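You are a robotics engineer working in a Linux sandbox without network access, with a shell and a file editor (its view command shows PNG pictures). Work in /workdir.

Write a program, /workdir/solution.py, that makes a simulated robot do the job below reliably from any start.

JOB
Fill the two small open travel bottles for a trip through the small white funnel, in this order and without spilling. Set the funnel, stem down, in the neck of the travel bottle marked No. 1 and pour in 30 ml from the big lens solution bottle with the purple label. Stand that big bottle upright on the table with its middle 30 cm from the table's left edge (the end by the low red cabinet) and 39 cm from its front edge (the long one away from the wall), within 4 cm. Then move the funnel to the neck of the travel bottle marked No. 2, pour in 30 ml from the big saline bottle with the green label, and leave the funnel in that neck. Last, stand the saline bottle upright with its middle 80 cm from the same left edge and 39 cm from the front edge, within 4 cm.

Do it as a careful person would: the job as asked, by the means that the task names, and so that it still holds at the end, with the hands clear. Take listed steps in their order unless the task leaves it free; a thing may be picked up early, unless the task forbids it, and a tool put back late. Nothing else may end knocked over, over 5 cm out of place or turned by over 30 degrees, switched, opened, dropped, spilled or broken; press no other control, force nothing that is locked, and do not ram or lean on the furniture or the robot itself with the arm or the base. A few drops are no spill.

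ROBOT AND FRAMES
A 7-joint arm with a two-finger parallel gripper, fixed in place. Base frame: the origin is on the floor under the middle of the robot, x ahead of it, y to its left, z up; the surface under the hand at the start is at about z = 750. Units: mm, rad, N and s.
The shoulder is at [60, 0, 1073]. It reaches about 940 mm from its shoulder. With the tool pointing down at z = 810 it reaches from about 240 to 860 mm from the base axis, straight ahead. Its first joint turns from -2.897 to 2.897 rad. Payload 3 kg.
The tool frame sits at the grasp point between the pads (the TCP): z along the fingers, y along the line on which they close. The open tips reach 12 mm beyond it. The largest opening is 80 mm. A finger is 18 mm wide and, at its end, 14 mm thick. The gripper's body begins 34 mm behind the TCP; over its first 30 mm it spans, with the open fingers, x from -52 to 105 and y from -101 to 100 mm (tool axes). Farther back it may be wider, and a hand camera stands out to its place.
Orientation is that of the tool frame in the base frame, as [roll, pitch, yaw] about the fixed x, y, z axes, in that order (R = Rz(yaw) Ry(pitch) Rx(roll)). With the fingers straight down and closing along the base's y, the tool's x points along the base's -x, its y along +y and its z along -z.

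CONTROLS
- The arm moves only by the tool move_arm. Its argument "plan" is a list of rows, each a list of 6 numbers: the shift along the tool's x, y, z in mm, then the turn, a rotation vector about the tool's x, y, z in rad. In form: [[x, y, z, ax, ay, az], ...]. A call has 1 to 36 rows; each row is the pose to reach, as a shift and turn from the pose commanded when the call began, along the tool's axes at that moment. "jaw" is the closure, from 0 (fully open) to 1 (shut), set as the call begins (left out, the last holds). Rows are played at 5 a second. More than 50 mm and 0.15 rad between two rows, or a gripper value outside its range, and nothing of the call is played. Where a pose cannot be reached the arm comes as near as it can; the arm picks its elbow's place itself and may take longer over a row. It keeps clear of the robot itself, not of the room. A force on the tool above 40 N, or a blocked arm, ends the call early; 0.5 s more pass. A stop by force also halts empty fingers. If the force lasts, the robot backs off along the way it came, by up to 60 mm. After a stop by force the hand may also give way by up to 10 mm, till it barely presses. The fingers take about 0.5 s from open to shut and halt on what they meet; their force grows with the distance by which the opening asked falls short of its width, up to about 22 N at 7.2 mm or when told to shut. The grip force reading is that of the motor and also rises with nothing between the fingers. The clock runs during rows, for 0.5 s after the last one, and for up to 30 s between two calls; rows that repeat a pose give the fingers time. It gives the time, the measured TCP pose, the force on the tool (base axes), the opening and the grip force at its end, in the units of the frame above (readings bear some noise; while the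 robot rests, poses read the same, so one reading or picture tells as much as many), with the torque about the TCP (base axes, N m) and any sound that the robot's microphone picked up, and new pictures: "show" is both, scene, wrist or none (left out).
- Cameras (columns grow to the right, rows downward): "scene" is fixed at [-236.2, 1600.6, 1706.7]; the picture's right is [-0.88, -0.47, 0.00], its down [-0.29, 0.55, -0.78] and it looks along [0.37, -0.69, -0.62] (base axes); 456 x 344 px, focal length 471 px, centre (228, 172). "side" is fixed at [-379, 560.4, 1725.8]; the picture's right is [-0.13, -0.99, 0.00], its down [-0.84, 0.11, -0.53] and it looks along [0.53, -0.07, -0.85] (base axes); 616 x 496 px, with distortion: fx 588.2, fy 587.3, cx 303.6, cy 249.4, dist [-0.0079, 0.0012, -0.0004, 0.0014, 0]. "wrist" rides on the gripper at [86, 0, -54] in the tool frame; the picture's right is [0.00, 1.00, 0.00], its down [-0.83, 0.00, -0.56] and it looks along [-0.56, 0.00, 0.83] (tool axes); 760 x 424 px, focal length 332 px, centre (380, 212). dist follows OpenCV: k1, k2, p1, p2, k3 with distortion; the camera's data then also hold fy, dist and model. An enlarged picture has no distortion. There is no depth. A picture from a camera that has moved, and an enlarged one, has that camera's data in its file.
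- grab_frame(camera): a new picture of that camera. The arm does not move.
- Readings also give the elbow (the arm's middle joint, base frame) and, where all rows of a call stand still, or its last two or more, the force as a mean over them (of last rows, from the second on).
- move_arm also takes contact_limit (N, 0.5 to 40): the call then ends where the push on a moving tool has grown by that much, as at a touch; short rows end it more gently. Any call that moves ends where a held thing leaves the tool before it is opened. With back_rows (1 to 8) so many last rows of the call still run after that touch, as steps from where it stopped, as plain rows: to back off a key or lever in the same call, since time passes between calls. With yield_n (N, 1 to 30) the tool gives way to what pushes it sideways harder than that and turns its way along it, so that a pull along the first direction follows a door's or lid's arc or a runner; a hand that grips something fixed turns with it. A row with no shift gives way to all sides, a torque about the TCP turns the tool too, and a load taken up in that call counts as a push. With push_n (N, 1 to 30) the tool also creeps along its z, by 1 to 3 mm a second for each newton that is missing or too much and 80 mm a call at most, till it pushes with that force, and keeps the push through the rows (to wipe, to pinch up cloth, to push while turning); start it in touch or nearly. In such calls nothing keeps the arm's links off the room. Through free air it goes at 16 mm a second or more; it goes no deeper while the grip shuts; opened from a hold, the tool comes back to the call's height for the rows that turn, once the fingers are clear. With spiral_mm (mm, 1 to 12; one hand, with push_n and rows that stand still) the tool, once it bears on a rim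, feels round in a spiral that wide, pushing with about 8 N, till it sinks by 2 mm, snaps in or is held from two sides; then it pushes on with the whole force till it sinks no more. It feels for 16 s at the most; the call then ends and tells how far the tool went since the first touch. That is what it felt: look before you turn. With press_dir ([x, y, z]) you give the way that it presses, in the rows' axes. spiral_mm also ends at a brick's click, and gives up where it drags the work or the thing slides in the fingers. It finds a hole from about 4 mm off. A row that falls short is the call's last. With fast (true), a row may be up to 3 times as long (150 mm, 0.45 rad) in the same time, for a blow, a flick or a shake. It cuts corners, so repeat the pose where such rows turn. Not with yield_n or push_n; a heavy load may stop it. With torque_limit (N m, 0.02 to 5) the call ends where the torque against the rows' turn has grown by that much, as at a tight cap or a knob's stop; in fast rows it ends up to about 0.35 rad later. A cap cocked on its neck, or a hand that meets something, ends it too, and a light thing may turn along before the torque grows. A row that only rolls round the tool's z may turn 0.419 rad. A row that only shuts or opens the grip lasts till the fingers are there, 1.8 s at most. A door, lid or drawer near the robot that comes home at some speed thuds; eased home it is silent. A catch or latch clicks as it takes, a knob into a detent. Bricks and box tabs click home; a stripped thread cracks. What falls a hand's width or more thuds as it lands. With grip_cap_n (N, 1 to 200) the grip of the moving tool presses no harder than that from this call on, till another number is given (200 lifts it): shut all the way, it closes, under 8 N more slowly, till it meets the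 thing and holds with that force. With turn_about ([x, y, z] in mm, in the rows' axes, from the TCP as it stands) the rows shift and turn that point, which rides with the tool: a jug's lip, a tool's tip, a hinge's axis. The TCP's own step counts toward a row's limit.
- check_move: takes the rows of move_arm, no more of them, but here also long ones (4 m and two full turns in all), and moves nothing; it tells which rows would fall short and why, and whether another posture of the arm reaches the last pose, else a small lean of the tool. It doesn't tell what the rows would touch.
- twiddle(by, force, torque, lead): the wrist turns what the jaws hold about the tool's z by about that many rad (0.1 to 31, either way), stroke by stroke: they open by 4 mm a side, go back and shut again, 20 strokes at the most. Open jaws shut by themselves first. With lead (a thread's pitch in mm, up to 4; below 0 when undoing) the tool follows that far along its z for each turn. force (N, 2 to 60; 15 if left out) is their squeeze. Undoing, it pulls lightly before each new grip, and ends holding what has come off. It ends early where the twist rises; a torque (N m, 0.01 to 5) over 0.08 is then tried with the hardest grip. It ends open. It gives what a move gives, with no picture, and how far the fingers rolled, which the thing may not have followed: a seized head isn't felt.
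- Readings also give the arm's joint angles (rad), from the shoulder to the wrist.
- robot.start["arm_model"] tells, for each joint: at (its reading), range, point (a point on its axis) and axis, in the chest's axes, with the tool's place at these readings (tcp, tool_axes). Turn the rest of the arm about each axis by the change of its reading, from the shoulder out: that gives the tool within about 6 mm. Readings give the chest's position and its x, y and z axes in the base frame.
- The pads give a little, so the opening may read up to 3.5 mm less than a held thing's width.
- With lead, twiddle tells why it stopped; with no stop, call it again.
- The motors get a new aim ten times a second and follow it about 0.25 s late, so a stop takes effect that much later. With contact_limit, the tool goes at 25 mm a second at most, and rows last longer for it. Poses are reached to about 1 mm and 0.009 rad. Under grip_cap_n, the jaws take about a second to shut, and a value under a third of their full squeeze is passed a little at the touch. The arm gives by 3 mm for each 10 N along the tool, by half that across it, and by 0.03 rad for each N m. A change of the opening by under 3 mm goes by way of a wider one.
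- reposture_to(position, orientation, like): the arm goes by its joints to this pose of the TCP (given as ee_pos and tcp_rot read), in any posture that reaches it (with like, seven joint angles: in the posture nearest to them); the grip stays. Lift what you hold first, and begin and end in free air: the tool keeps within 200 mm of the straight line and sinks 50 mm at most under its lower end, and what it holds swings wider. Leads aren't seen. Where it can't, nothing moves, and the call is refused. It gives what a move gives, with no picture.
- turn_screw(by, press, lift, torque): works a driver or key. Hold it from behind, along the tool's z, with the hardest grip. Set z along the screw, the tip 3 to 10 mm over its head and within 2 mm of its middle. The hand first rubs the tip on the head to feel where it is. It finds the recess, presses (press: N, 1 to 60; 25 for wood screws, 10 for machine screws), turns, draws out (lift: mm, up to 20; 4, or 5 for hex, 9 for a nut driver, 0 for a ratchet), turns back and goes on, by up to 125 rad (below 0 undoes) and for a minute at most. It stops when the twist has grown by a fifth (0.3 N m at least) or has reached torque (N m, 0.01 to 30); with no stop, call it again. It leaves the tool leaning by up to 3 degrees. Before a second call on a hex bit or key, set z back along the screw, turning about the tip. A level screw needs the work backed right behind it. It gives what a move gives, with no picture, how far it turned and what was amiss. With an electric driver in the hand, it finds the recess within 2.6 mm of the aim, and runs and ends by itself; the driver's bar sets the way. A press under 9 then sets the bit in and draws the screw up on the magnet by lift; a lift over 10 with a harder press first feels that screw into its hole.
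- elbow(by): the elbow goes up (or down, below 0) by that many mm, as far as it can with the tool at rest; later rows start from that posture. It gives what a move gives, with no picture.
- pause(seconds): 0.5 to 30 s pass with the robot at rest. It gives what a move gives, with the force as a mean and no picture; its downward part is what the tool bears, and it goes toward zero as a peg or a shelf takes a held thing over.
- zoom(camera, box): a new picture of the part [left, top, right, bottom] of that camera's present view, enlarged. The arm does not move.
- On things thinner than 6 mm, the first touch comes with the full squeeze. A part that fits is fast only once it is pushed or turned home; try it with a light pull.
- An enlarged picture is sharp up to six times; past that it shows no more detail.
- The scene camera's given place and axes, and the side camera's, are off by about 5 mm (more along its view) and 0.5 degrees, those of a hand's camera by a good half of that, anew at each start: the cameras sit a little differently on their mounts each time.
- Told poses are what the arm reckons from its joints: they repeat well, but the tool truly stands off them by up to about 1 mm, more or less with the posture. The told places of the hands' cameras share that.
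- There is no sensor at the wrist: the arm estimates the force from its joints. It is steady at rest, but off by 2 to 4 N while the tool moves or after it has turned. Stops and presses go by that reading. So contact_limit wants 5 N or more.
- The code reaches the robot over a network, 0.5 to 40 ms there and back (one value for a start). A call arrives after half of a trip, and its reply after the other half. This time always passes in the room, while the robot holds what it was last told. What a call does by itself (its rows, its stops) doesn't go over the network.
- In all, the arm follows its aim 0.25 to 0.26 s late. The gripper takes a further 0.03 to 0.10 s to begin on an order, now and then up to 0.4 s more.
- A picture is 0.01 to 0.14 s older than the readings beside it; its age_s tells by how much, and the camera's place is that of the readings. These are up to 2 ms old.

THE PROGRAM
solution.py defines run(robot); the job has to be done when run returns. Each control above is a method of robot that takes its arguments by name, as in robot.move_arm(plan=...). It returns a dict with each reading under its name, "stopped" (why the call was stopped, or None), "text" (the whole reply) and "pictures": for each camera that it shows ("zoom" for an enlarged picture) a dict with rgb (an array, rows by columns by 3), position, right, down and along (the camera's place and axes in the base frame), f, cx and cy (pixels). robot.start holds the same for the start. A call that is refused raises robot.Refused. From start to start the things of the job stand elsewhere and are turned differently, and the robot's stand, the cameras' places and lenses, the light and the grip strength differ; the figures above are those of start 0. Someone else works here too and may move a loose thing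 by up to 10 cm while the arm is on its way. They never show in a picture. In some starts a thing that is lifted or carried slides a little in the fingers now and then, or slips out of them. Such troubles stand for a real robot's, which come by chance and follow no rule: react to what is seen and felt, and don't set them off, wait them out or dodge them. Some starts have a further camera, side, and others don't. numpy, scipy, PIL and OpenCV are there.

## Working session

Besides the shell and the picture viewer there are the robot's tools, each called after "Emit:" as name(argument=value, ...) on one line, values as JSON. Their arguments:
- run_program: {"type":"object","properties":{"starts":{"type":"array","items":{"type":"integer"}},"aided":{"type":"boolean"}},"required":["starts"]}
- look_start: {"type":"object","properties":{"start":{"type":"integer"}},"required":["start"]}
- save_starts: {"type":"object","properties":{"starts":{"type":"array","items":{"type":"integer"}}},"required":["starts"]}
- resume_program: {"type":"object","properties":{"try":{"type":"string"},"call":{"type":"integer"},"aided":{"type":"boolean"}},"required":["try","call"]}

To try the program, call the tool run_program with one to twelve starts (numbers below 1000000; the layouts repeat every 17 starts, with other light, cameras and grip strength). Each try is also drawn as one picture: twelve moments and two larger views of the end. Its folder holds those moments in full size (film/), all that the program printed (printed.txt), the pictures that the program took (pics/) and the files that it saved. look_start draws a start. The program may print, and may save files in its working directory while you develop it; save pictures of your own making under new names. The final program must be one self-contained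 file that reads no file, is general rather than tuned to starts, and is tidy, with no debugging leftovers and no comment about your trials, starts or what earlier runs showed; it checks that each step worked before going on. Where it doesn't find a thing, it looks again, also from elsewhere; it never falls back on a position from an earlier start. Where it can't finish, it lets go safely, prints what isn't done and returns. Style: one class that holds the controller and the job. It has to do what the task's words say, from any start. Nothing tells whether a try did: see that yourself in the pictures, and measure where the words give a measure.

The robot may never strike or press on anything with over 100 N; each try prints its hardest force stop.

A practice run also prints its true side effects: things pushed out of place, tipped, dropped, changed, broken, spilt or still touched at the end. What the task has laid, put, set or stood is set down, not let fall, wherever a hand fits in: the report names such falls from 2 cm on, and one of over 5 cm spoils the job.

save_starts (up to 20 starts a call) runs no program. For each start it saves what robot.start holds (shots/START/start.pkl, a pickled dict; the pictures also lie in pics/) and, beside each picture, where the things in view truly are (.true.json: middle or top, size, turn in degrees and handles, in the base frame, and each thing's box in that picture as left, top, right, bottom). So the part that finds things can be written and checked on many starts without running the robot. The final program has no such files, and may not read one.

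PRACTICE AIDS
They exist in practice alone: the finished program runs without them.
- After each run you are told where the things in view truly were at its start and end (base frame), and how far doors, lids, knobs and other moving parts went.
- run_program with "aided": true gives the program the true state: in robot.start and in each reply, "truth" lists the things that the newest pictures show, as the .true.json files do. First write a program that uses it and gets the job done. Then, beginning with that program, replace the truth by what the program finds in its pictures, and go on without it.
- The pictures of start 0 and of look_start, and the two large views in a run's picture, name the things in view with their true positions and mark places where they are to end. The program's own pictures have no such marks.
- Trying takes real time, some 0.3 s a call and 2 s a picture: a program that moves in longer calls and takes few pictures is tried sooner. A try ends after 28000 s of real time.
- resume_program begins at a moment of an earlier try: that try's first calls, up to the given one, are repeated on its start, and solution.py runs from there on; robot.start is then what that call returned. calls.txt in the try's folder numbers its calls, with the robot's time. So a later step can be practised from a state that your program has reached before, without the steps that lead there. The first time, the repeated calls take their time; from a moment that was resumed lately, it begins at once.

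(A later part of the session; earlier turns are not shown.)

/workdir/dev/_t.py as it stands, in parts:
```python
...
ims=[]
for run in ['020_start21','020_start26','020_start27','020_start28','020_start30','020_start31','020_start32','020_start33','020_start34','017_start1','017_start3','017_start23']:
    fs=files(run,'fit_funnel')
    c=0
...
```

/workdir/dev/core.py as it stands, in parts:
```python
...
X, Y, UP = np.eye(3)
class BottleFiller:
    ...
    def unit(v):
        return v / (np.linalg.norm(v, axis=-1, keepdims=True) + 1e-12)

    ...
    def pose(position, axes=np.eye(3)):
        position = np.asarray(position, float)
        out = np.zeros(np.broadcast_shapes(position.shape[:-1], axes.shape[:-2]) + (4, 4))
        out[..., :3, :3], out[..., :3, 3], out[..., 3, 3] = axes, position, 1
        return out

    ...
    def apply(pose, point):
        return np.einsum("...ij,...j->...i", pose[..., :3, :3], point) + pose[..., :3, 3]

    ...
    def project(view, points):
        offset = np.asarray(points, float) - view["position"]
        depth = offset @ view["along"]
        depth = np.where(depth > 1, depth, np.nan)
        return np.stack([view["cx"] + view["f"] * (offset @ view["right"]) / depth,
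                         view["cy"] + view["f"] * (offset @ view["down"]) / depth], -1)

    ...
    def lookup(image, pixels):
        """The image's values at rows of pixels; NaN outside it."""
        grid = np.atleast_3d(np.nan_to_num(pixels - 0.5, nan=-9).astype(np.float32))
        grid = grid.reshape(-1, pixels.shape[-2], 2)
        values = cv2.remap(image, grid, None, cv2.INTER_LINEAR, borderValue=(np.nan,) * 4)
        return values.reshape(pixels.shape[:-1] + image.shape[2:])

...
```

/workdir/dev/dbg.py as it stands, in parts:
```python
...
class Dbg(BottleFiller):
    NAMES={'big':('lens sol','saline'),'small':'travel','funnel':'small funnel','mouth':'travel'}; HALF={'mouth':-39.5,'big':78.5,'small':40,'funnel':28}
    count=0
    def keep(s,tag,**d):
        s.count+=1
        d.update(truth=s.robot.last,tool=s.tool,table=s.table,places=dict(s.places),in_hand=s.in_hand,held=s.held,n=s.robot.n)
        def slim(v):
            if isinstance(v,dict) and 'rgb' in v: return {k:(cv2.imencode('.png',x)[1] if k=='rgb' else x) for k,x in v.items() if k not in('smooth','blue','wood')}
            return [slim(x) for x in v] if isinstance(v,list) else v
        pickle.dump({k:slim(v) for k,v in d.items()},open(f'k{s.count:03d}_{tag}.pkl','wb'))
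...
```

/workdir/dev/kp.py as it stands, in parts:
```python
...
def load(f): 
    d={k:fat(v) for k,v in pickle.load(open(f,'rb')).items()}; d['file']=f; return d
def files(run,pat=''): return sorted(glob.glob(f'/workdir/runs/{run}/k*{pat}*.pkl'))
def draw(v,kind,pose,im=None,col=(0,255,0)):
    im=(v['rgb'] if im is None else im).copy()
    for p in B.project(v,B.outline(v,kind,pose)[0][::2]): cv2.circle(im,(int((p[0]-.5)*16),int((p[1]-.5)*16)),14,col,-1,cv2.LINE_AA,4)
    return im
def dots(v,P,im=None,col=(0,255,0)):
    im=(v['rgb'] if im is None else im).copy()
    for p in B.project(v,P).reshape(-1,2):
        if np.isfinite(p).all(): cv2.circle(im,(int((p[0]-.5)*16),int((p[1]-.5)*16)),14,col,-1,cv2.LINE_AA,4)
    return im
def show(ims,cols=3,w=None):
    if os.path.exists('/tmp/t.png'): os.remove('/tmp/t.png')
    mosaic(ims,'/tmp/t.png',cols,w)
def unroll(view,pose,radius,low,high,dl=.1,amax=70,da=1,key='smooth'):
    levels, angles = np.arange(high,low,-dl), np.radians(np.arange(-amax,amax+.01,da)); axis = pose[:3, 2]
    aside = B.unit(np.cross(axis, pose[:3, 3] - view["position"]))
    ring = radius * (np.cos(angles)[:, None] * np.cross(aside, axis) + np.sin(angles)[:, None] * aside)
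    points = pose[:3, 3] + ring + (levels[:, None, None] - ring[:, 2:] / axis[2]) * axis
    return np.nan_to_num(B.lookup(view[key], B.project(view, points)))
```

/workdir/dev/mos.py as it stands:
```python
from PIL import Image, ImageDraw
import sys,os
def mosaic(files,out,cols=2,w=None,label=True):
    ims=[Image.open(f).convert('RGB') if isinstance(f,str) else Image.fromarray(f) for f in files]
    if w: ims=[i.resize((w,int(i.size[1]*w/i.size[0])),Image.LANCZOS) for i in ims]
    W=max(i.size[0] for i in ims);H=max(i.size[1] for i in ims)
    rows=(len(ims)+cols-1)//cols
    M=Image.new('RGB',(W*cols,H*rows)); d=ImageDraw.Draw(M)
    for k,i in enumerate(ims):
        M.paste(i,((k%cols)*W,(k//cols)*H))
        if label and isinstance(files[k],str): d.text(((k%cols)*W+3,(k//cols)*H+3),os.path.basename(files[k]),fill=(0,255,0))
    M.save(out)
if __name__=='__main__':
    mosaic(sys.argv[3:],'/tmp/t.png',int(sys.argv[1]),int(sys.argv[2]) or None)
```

View /tmp/t.png

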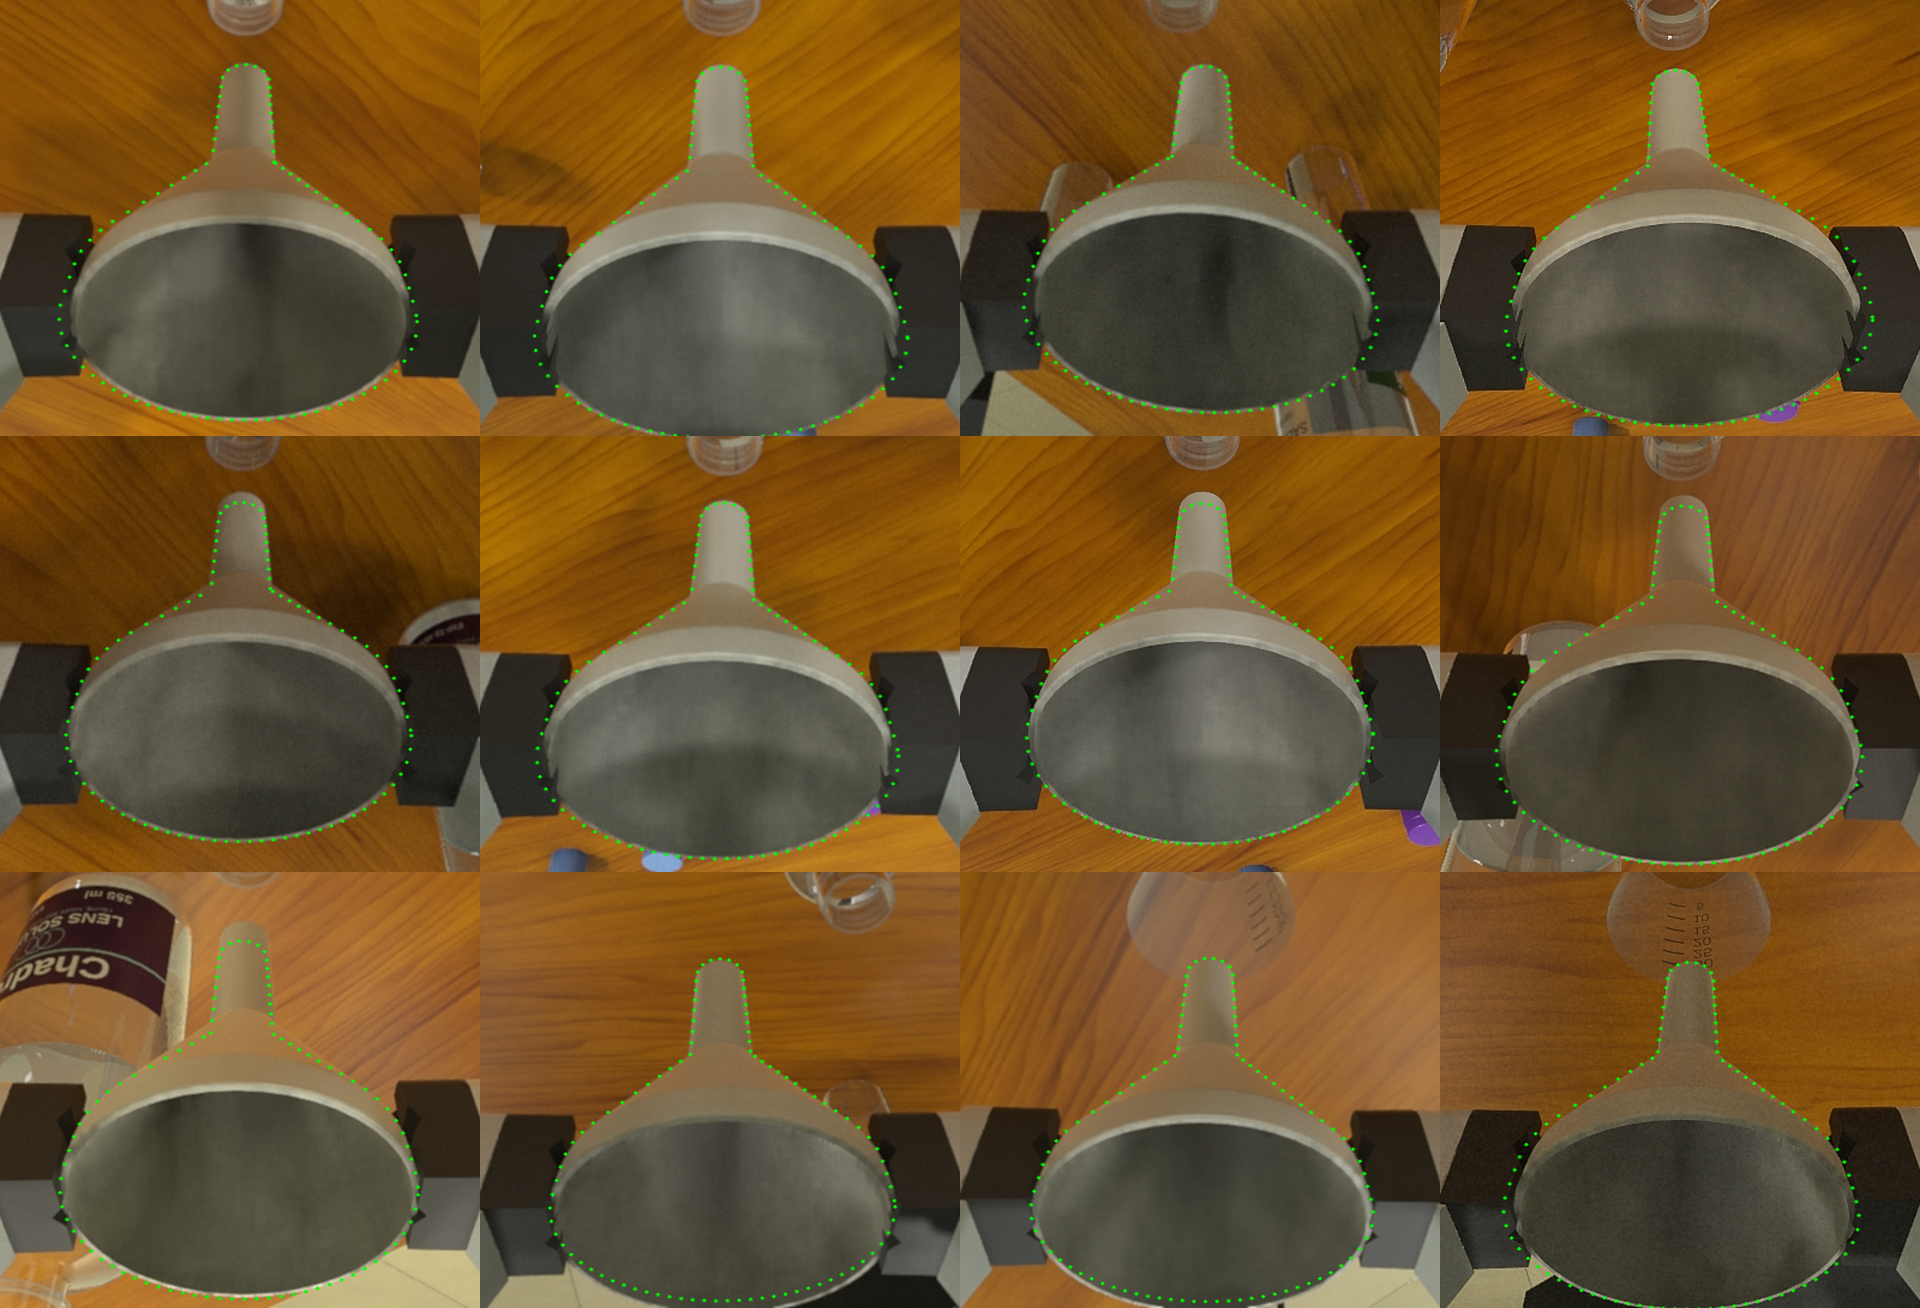

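```bash
cd /workdir/dev; cat > shp.py <<'E'
from kp import *
from scipy.ndimage import gaussian_filter1d as g1
def ringpts(pose,z,r,ang):
    return B.apply(pose,np.c_[r*np.cos(ang),r*np.sin(ang),z+0*ang])
def edge_near(v,P,Pout,w,pol=0):
    """subpixel edge along direction P->Pout in picture, within w px"""
    p=B.project(v,P); n=B.unit(B.project(v,Pout)-p); o=np.arange(-w-3,w+3.01,.1)
    im=np.log(v['smooth']+8)
    val=B.lookup(im,p[:,None]+o[:,None]*n[:,None])
    g=g1(val,5,axis=1,order=1)*10
    m=np.linalg.norm(g,axis=2) if not pol else pol*g.sum(2)/1.7
    m=np.nan_to_num(m); m[:,:30]=0; m[:,-30:]=0
    i=m.argmax(1); return p+o[i][:,None]*n, n, m.max(1)
def toolview(d):
    v=d['view']; T=np.linalg.inv(d['tool'])
    return dict(v,position=B.apply(T,v['position']),**{k:T[:3,:3]@v[k] for k in('right','down','along')}),T@d['after']
def mk(x):  # funnel frame: x toward camera, z = -tool z
    A=Rotation.from_rotvec([x[3],x[4],0]).as_matrix()@np.diag([1.,-1,-1])
    return B.pose(np.array(x[:3])-56*A[:,2],A)
def big(v,k=3):
    w=dict(v); w['rgb']=cv2.resize(v['rgb'],None,fx=k,fy=k,interpolation=cv2.INTER_CUBIC); w['f']=v['f']*k; w['cx']=v['cx']*k; w['cy']=v['cy']*k; return w
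E
./py <<'E'
from shp import *
fs=files('020_start29','fit_funnel')
d=load(fs[3]); v,h=toolview(d); print(v['position'],v['along'],v['f'],v['cx'],v['cy'])
x=np.array([-3.5,0,-2.4,0,0.])
ang=np.radians(np.arange(0,360,4))
Ri=24.2
for w in (6,4,2,1.5):
    P=mk(x); e,n,m=edge_near(v,ringpts(P,56,Ri,ang),ringpts(P,56,Ri+1,ang),w,1)
    f=lambda x:((B.project(v,ringpts(mk(x),56,Ri,ang))-e)*n).sum(1)
    x=least_squares(f,x,loss='soft_l1',f_scale=.3).x; print(x,np.degrees(x[3:]),np.abs(f(x)).mean())
P=mk(x); W=big(v); im=W['rgb']
for z,r,c in [(56,Ri,(0,255,0)),(56,25.3,(255,0,0)),(51,25,(0,255,255)),(25,5.8,(255,0,255)),(0,5.1,(255,255,0))]:
    im=dots(W,ringpts(P,z,r,ang[::2 if r>10 else 5]),im,c)
show([im[280:,650:1680]],1,1500)
E
```

```text
[ 82.29  -4.25 -52.93] [-0.56 -0.01  0.83] 528.5 356.9 86.1
[-3.27 -0.14 -2.94  0.01 -0.02] [ 0.47 -0.95] 0.6964614471493048
[-3.7  -0.1  -2.51  0.   -0.02] [ 0.18 -0.89] 0.30807622253094424
[-3.6  -0.12 -2.64  0.01 -0.02] [ 0.31 -0.87] 0.23739422141277297
[-3.61 -0.12 -2.6   0.   -0.02] [ 0.21 -0.87] 0.20294910818755024
```

View /tmp/t.png

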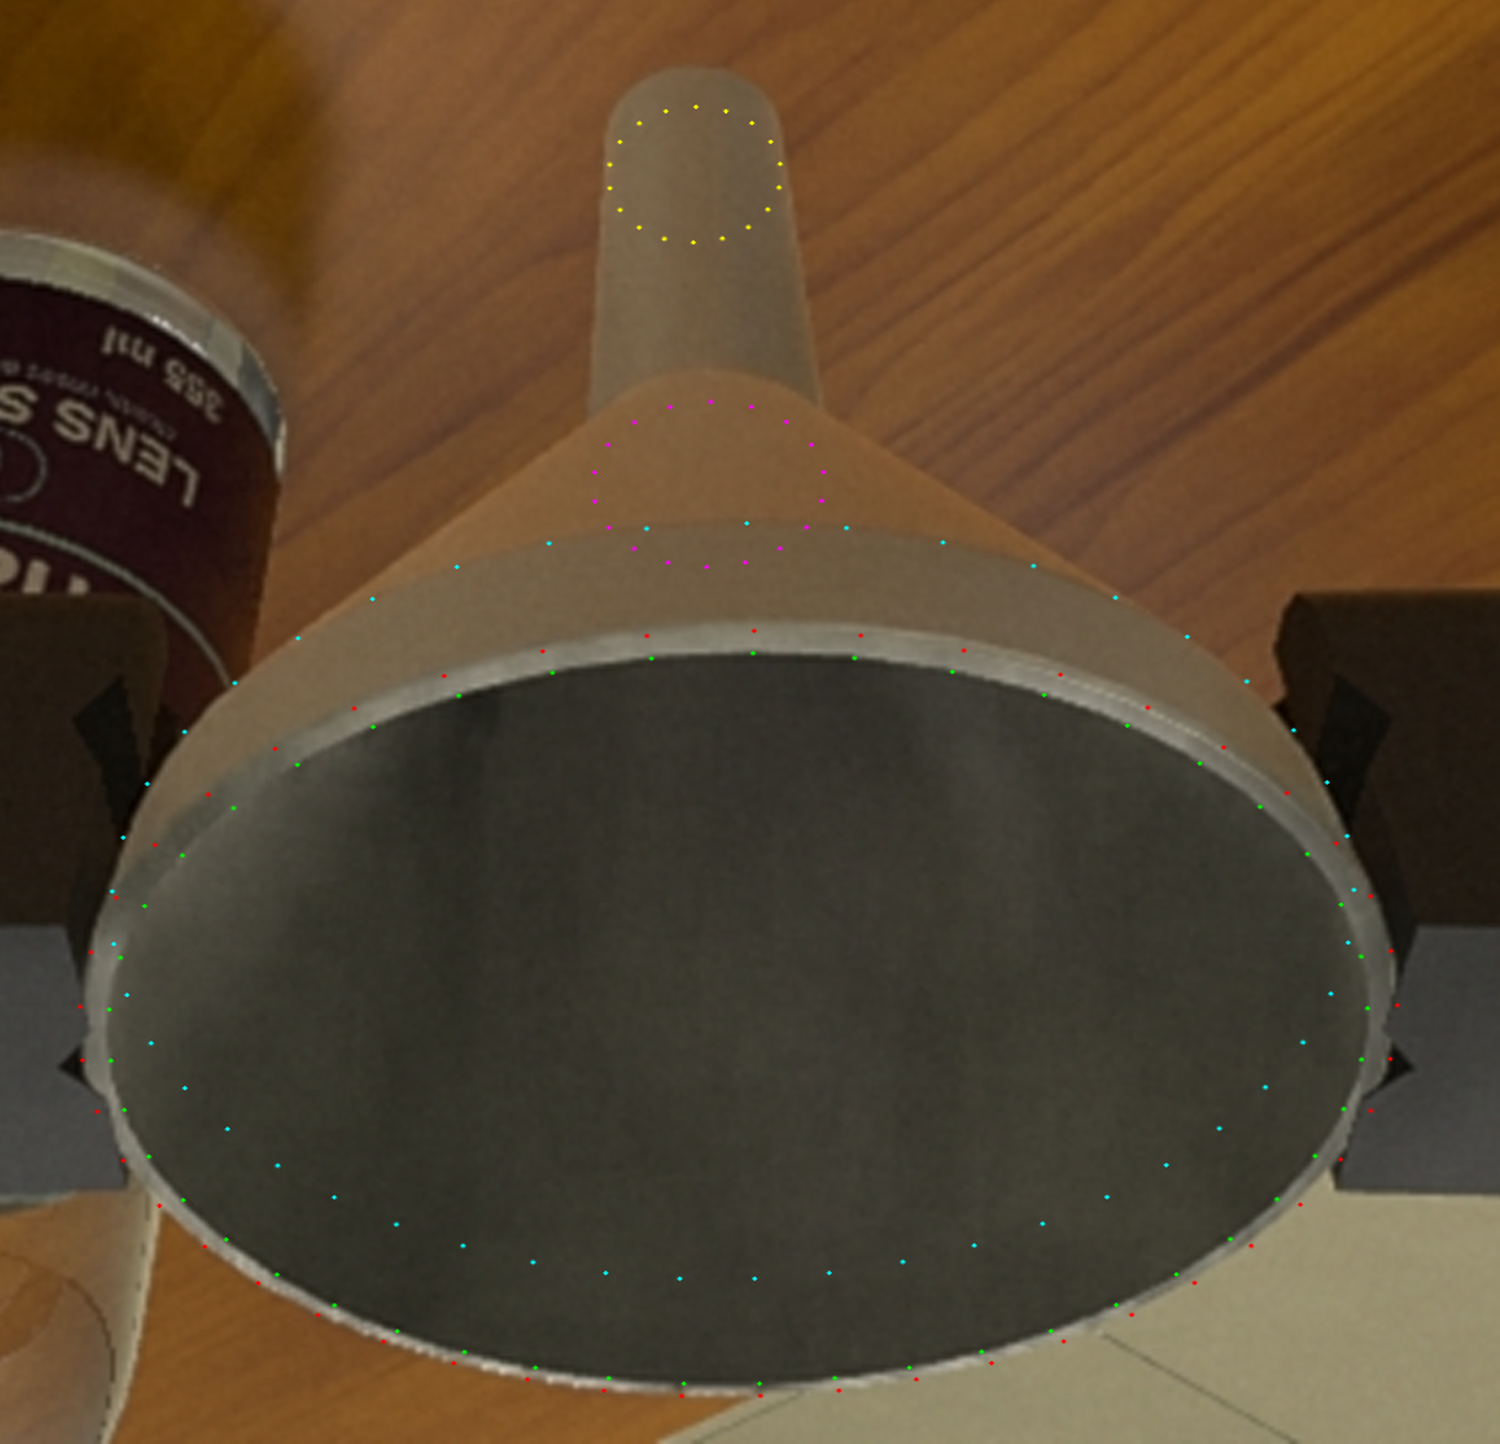

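```bash
cd /workdir/dev; ./py <<'E'
from shp import *
ang=np.radians(np.arange(0,360,4))
for run in ['020_start%d'%s for s in (21,26,27,28,29,30,31,32,33,34)]+['017_start1','017_start3','017_start23']:
    fs=files(run,'fit_funnel')[:2]
    D=[load(f) for f in fs]
    V=[d['view'] for d in D]
    c=B.apply(D[1]['after'],56*UP)
    x=np.r_[c,24.2,0,0]
    def P(x): return B.pose(x[:3],Rotation.from_rotvec([x[4],x[5],0]).as_matrix())
    for w in (8,5,3,2,1.5):
        E=[edge_near(v,ringpts(P(x),0,x[3],ang),ringpts(P(x),0,x[3]+1,ang),w,1) for v in V]
        f=lambda x:np.concatenate([((B.project(v,ringpts(P(x),0,x[3],ang))-e)*n).sum(1)*np.minimum(1,m/.1) for v,(e,n,m) in zip(V,E)])
        x=least_squares(f,x,loss='soft_l1',f_scale=.2,x_scale=[1,1,1,1,.02,.02]).x
    t=[t for t in D[1]['truth'] if t['name'].startswith('small funnel')][0]
    print(run,'Ri %.2f'%x[3],'tilt',np.degrees(x[4:]),'z %.1f'%x[2],'table %.1f'%D[1]['table'][2,3],'vs silhouette fit (tool)',D[1]['tool'][:3,:3].T@(c-x[:3]),'res %.2f'%np.abs(f(x)).mean(), x[:2]-t['centre'][:2], t['tilt'])
E
```

```text
020_start21 Ri 24.15 tilt [0.11 0.17] z 810.7 table 749.8 vs silhouette fit (tool) [-0.16  0.06 -0.1 ] res 0.16 [-0.73  0.18] 0
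020_start26 Ri 24.34 tilt [-0.09 -0.03] z 809.2 table 750.0 vs silhouette fit (tool) [ 0.46 -0.07 -0.66] res 0.16 [-0.53 -0.56] 0
020_start27 Ri 24.23 tilt [ 0.2  -0.28] z 810.9 table 751.0 vs silhouette fit (tool) [ 0.37 -0.06 -0.61] res 0.21 [-1.11  0.53] 0
020_start28 Ri 24.27 tilt [0.23 0.04] z 810.5 table 750.7 vs silhouette fit (tool) [ 0.17  0.17 -0.39] res 0.49 [-0.2   0.21] 0
020_start29 Ri 24.24 tilt [-0.43  0.04] z 809.7 table 749.0 vs silhouette fit (tool) [ 0.06  0.37 -0.19] res 0.45 [ 1.07 -0.46] 0
020_start30 Ri 24.43 tilt [0.28 0.06] z 809.5 table 750.3 vs silhouette fit (tool) [ 1.08 -0.11 -1.29] res 0.22 [ 1.18 -0.14] 0
020_start31 Ri 24.07 tilt [-0.02  0.23] z 810.9 table 750.1 vs silhouette fit (tool) [-0.68 -0.    0.28] res 0.23 [-0.97  0.64] 0
020_start32 Ri 24.21 tilt [ 0.2  -0.06] z 811.0 table 751.1 vs silhouette fit (tool) [-0.03 -0.1  -0.32] res 0.20 [1.57 0.38] 0
020_start33 Ri 24.32 tilt [-0.2 -0.1] z 808.5 table 748.6 vs silhouette fit (tool) [ 0.04  0.05 -0.21] res 0.24 [-0.01  0.46] 0
020_start34 Ri 23.96 tilt [-0.14 -0.06] z 809.6 table 748.5 vs silhouette fit (tool) [-0.66  0.15  0.35] res 0.40 [-0.05 -1.44] 0
017_start1 Ri 24.25 tilt [ 0.29 -0.12] z 809.7 table 749.2 vs silhouette fit (tool) [ 0.28 -0.01 -0.43] res 0.20 [0.35 0.55] 0
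017_start3 Ri 24.34 tilt [-0.02 -0.22] z 808.1 table 747.8 vs silhouette fit (tool) [ 0.16  0.01 -0.47] res 0.13 [-0.25 -0.72] 0
017_start23 Ri 24.42 tilt [-0.01 -0.16] z 809.3 table 749.2 vs silhouette fit (tool) [ 0.64  0.04 -0.65] res 0.32 [-0.07  0.6 ] 0
```

```bash
cd /workdir/dev; cat > shp2.py <<'E'
from shp import *
ang=np.radians(np.arange(0,360,4)); ang=ang[np.abs(np.sin(ang))<.93]
arc=np.radians(np.arange(-75,76,10))
def curves(x,grow=0):
    P=mk(x); a,b=x[5]+grow,x[6]+grow
    rim=B.apply(P,np.c_[a*np.cos(ang),b*np.sin(ang),56+0*ang])
    return rim, ringpts(P,0,5.1+grow,arc)
def fitoval(v,x):
    for w in (9,6,4,2,1.5):
        c,o=curves(x),curves(x,1)
        e1=edge_near(v,c[0],o[0],w,1)
        vb=dict(v,smooth=np.dstack([np.exp(v['blue']*3)*100]*3).astype(np.float32)); e2=edge_near(vb,c[1],o[1],w,-1)
        f=lambda x:np.concatenate([((B.project(v,p)-e)*n).sum(1)*np.minimum(1,m/.1) for p,(e,n,m) in zip(curves(x),(e1,e2))])
        r=least_squares(f,x,loss='soft_l1',f_scale=.3,x_scale=[1,1,1,.02,.02,1,1]); x=r.x
    return x,np.abs(f(x)).mean(),np.sqrt(np.diag(np.linalg.inv(r.jac.T@r.jac)))*.2
E
./py <<'E'
from shp2 import *
import re
ims=[]
for run in ['020_start%d'%s for s in (21,26,27,28,29,30,31,32,33,34)]+['017_start1','017_start3','017_start23']:
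    c=0
    for f in files(run,'fit_funnel'):
        d=pickle.load(open(f,'rb'))
        if d['held']=='funnel':
            c+=1
            if c==4: break
    d=load(f); v,h=toolview(d)
    x,res,sd=fitoval(v,np.r_[-.5,h[1,3]/3,-3.7,0,0,24.5,23.5])
    gaps=re.findall(r'grip 0 (\S+ \S+)',open(f'../runs/{run}/log.txt').read())[:2]
    print(run,'rim',x[:3],'tilt',np.degrees(x[3:5]),'a b',x[5:],'tip',mk(x)[:3,3],'res %.2f'%res,sd[[0,2,5,6]],gaps)
    ims.append(dots(v,np.concatenate(curves(x)))[60:,180:580])
show(ims[:12],4,480)
E
```

```text
020_start21 rim [ 2.59 -0.07 -5.38] tilt [-0.29 -1.91] a b [22.16 22.36] tip [ 0.73  0.21 50.59] res 0.16 [0.27 0.14 0.17 0.07] ['49.5 8.3', '46.9 42.2']
020_start26 rim [ 1.73 -0.35 -4.33] tilt [ 0.07 -1.92] a b [22.61 22.62] tip [-0.15 -0.41 51.64] res 0.22 [0.3  0.12 0.23 0.06] ['48.2 7.0', '46.0 36.5']
020_start27 rim [ 14.88  -0.24 -12.33] tilt [-3.83 -9.38] a b [16.   19.46] tip [ 5.76  3.49 42.79] res 0.29 [0.75 0.43 0.3  0.2 ] ['48.2 7.1', '46.4 24.0']
020_start28 rim [-5.79  0.36 -0.56] tilt [0.06 4.9 ] a b [30.28 24.54] tip [-1.01  0.3  55.23] res 0.31 [0.12 0.05 0.14 0.03] ['48.0 7.3', '46.0 36.9']
020_start29 rim [-0.5  -0.33 -4.62] tilt [0.17 0.53] a b [24.26 23.25] tip [ 0.02 -0.49 51.38] res 0.16 [0.18 0.08 0.13 0.05] ['49.6 7.2', '47.4 31.9']
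020_start30 rim [-6.79  0.39  0.49] tilt [-0.04  4.57] a b [29.42 24.44] tip [-2.33  0.43 56.31] res 0.25 [0.17 0.08 0.18 0.04] ['49.4 7.8', '47.0 39.8']
020_start31 rim [ 3.53  0.5  -5.93] tilt [ 0.2  -2.38] a b [21.69 22.54] tip [ 1.2   0.3  50.02] res 0.23 [0.28 0.14 0.18 0.07] ['48.5 3.7', '46.8 20.6']
020_start32 rim [-8.51  0.48  1.26] tilt [-0.04  5.66] a b [31.71 24.97] tip [-2.98  0.51 56.99] res 0.20 [0.12 0.05 0.14 0.03] ['49.6 6.4', '47.4 33.1']
020_start33 rim [-5.3   0.22 -0.77] tilt [-0.26  4.93] a b [30.15 24.49] tip [-0.48  0.47 55.02] res 0.21 [0.11 0.05 0.13 0.03] ['49.4 8.2', '47.0 41.6']
020_start34 rim [-5.75  0.31 -0.77] tilt [-0.44  4.13] a b [29.45 24.29] tip [-1.71  0.73 55.08] res 0.18 [0.14 0.06 0.14 0.03] ['50.0 4.7', '46.9 44.1']
017_start1 rim [ 17.03   0.62 -12.27] tilt [  0.09 -10.43] a b [15.12 19.08] tip [ 6.9   0.54 42.81] res 0.17 [0.81 0.42 0.32 0.22] ['48.3 6.2', '46.9 19.9']
017_start3 rim [-1.7   0.73 -2.67] tilt [0.02 1.28] a b [25.6  23.72] tip [-0.45  0.71 53.32] res 0.17 [0.19 0.08 0.18 0.04] ['49.6 6.3', '47.5 31.9']
017_start23 rim [ 1.54  0.61 -4.77] tilt [-0.54 -0.9 ] a b [23.35 22.9 ] tip [ 0.66  1.14 51.22] res 0.25 [0.27 0.12 0.2  0.07] ['49.6 7.6', '47.0 38.1']
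```

```bash
cd /workdir/dev; ./py <<'E'
import shp2
from shp2 import *
import re
def fit2(v,x):
    full=lambda y:np.r_[y[:5],24.25,y[5]]
    for w in (9,6,4,2,1.5):
        c,o=curves(full(x)),curves(full(x),1)
        e1=edge_near(v,c[0],o[0],w,1)
        vb=dict(v,smooth=np.dstack([np.exp(v['blue']*3)*100]*3).astype(np.float32)); e2=edge_near(vb,c[1],o[1],w,-1)
        f=lambda x:np.concatenate([((B.project(v,p)-e)*n).sum(1)*np.minimum(1,m/.1) for p,(e,n,m) in zip(curves(full(x)),(e1,e2))])
        r=least_squares(f,x,loss='soft_l1',f_scale=.3,x_scale=[1,1,1,.02,.02,1]); x=r.x
    return full(x),np.abs(f(x)).mean()
ims=[]
for run in ['020_start%d'%s for s in (21,26,27,28,29,30,31,32,33,34)]+['017_start1','017_start3','017_start23']:
    c=0
    for f in files(run,'fit_funnel'):
        d=pickle.load(open(f,'rb'))
        if d['held']=='funnel':
            c+=1
            if c==4: break
    d=load(f); v,h=toolview(d)
    x,res=fit2(v,np.r_[-.5,h[1,3]/3,-3.7,0,0,23.3])
    gaps=re.findall(r'grip 0 (\S+ \S+)',open(f'../runs/{run}/log.txt').read())[:2]
    print(run,'rim',x[:3],'tilt',np.degrees(x[3:5]),'a b',x[5:],'tip',mk(x)[:3,3],'res %.2f'%res,gaps)
    W=big(v,2); im=dots(W,np.concatenate(curves(x)))
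    P=mk(x); im=dots(W,ringpts(P,25,5.8,arc[::2]),im,(255,0,255))
    ims.append(im[120:,360:1160])
show([ims[i] for i in (0,3,4,7,9,10)],3,660)
E
```

```text
020_start21 rim [-0.49 -0.1  -3.82] tilt [-0.28  0.12] a b [24.25 23.07] tip [-0.38  0.18 52.18] res 0.18 ['49.5 8.3', '46.9 42.2']
020_start26 rim [-0.69 -0.35 -3.14] tilt [ 0.07 -0.32] a b [24.25 23.14] tip [-1.   -0.42 52.86] res 0.21 ['48.2 7.0', '46.0 36.5']
020_start27 rim [-0.69  0.46 -3.76] tilt [-3.76  0.07] a b [24.25 23.42] tip [-0.63  4.14 52.12] res 0.31 ['48.2 7.1', '46.4 24.0']
020_start28 rim [ 0.68  0.2  -3.58] tilt [0.12 0.07] a b [24.25 23.13] tip [ 0.75  0.08 52.42] res 0.24 ['48.0 7.3', '46.0 36.9']
020_start29 rim [-0.5  -0.31 -4.61] tilt [0.18 0.52] a b [24.25 23.22] tip [ 0.01 -0.48 51.39] res 0.17 ['49.6 7.2', '47.4 31.9']
020_start30 rim [-0.75  0.45 -2.58] tilt [-0.07  0.26] a b [24.25 23.13] tip [-0.5   0.51 53.42] res 0.22 ['49.4 7.8', '47.0 39.8']
020_start31 rim [-0.26  0.41 -4.02] tilt [0.2  0.12] a b [24.25 23.45] tip [-0.14  0.21 51.98] res 0.23 ['48.5 3.7', '46.8 20.6']
020_start32 rim [-0.28  0.53 -2.77] tilt [-0.06 -0.29] a b [24.25 23.23] tip [-0.57  0.59 53.22] res 0.20 ['49.6 6.4', '47.4 33.1']
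020_start33 rim [ 0.96  0.27 -3.64] tilt [-0.28  0.25] a b [24.25 23.13] tip [ 1.2   0.54 52.36] res 0.17 ['49.4 8.2', '47.0 41.6']
020_start34 rim [ 0.11  0.39 -3.51] tilt [-0.47 -0.07] a b [24.25 23.05] tip [ 0.04  0.85 52.49] res 0.15 ['50.0 4.7', '46.9 44.1']
017_start1 rim [-0.03  0.64 -3.54] tilt [0.11 0.12] a b [24.25 23.43] tip [ 0.09  0.54 52.46] res 0.15 ['48.3 6.2', '46.9 19.9']
017_start3 rim [-0.19  0.76 -3.28] tilt [0.02 0.16] a b [24.25 23.39] tip [-0.03  0.73 52.72] res 0.21 ['49.6 6.3', '47.5 31.9']
017_start23 rim [ 0.4   0.62 -4.25] tilt [-0.53 -0.08] a b [24.25 23.17] tip [ 0.32  1.13 51.74] res 0.20 ['49.6 7.6', '47.0 38.1']
```

```bash
cd /workdir/dev
cat >> shp2.py <<'E'
def fit2(v,x):
    full=lambda y:np.r_[y[:5],24.25,y[5]]
    for w in (9,6,4,2,1.5):
        c,o=curves(full(x)),curves(full(x),1)
        e1=edge_near(v,c[0],o[0],w,1)
        vb=dict(v,smooth=np.dstack([np.exp(v['blue']*3)*100]*3).astype(np.float32)); e2=edge_near(vb,c[1],o[1],w,-1)
        f=lambda x:np.concatenate([((B.project(v,p)-e)*n).sum(1)*np.minimum(1,m/.1) for p,(e,n,m) in zip(curves(full(x)),(e1,e2))])
        r=least_squares(lambda x:np.nan_to_num(f(x)),x,loss='soft_l1',f_scale=.3,x_scale=[1,1,1,.02,.02,1]); x=r.x
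    return full(x),np.nanmean(np.abs(f(x)))
E
./py <<'E'
from shp2 import *
ims=[]
for run in ['020_start21','020_start34']:
    c=0
    for f in files(run,'fit_funnel'):
        d=pickle.load(open(f,'rb'))
        if d['held']=='funnel':
            c+=1
            if c==4: break
    d=load(f); v,h=toolview(d)
    x,res=fit2(v,np.r_[-.5,h[1,3]/3,-3.7,0,0,23.3])
    P=mk(x); S=np.eye(4); S[1,1]=x[6]/x[5]
    W=big(v,3); im=draw(W,'funnel',P@S); im=dots(W,ringpts(P@S,51,25,arc),im,(0,255,255)); im=dots(W,ringpts(P,25,5.8,arc[::2]),im,(255,0,255));im=dots(W,ringpts(P@S,56,25.3,arc),im,(255,0,0))
    ims.append(im[280:,650:1680])
show(ims,2,1000)
E
```

```text
(no output)
```

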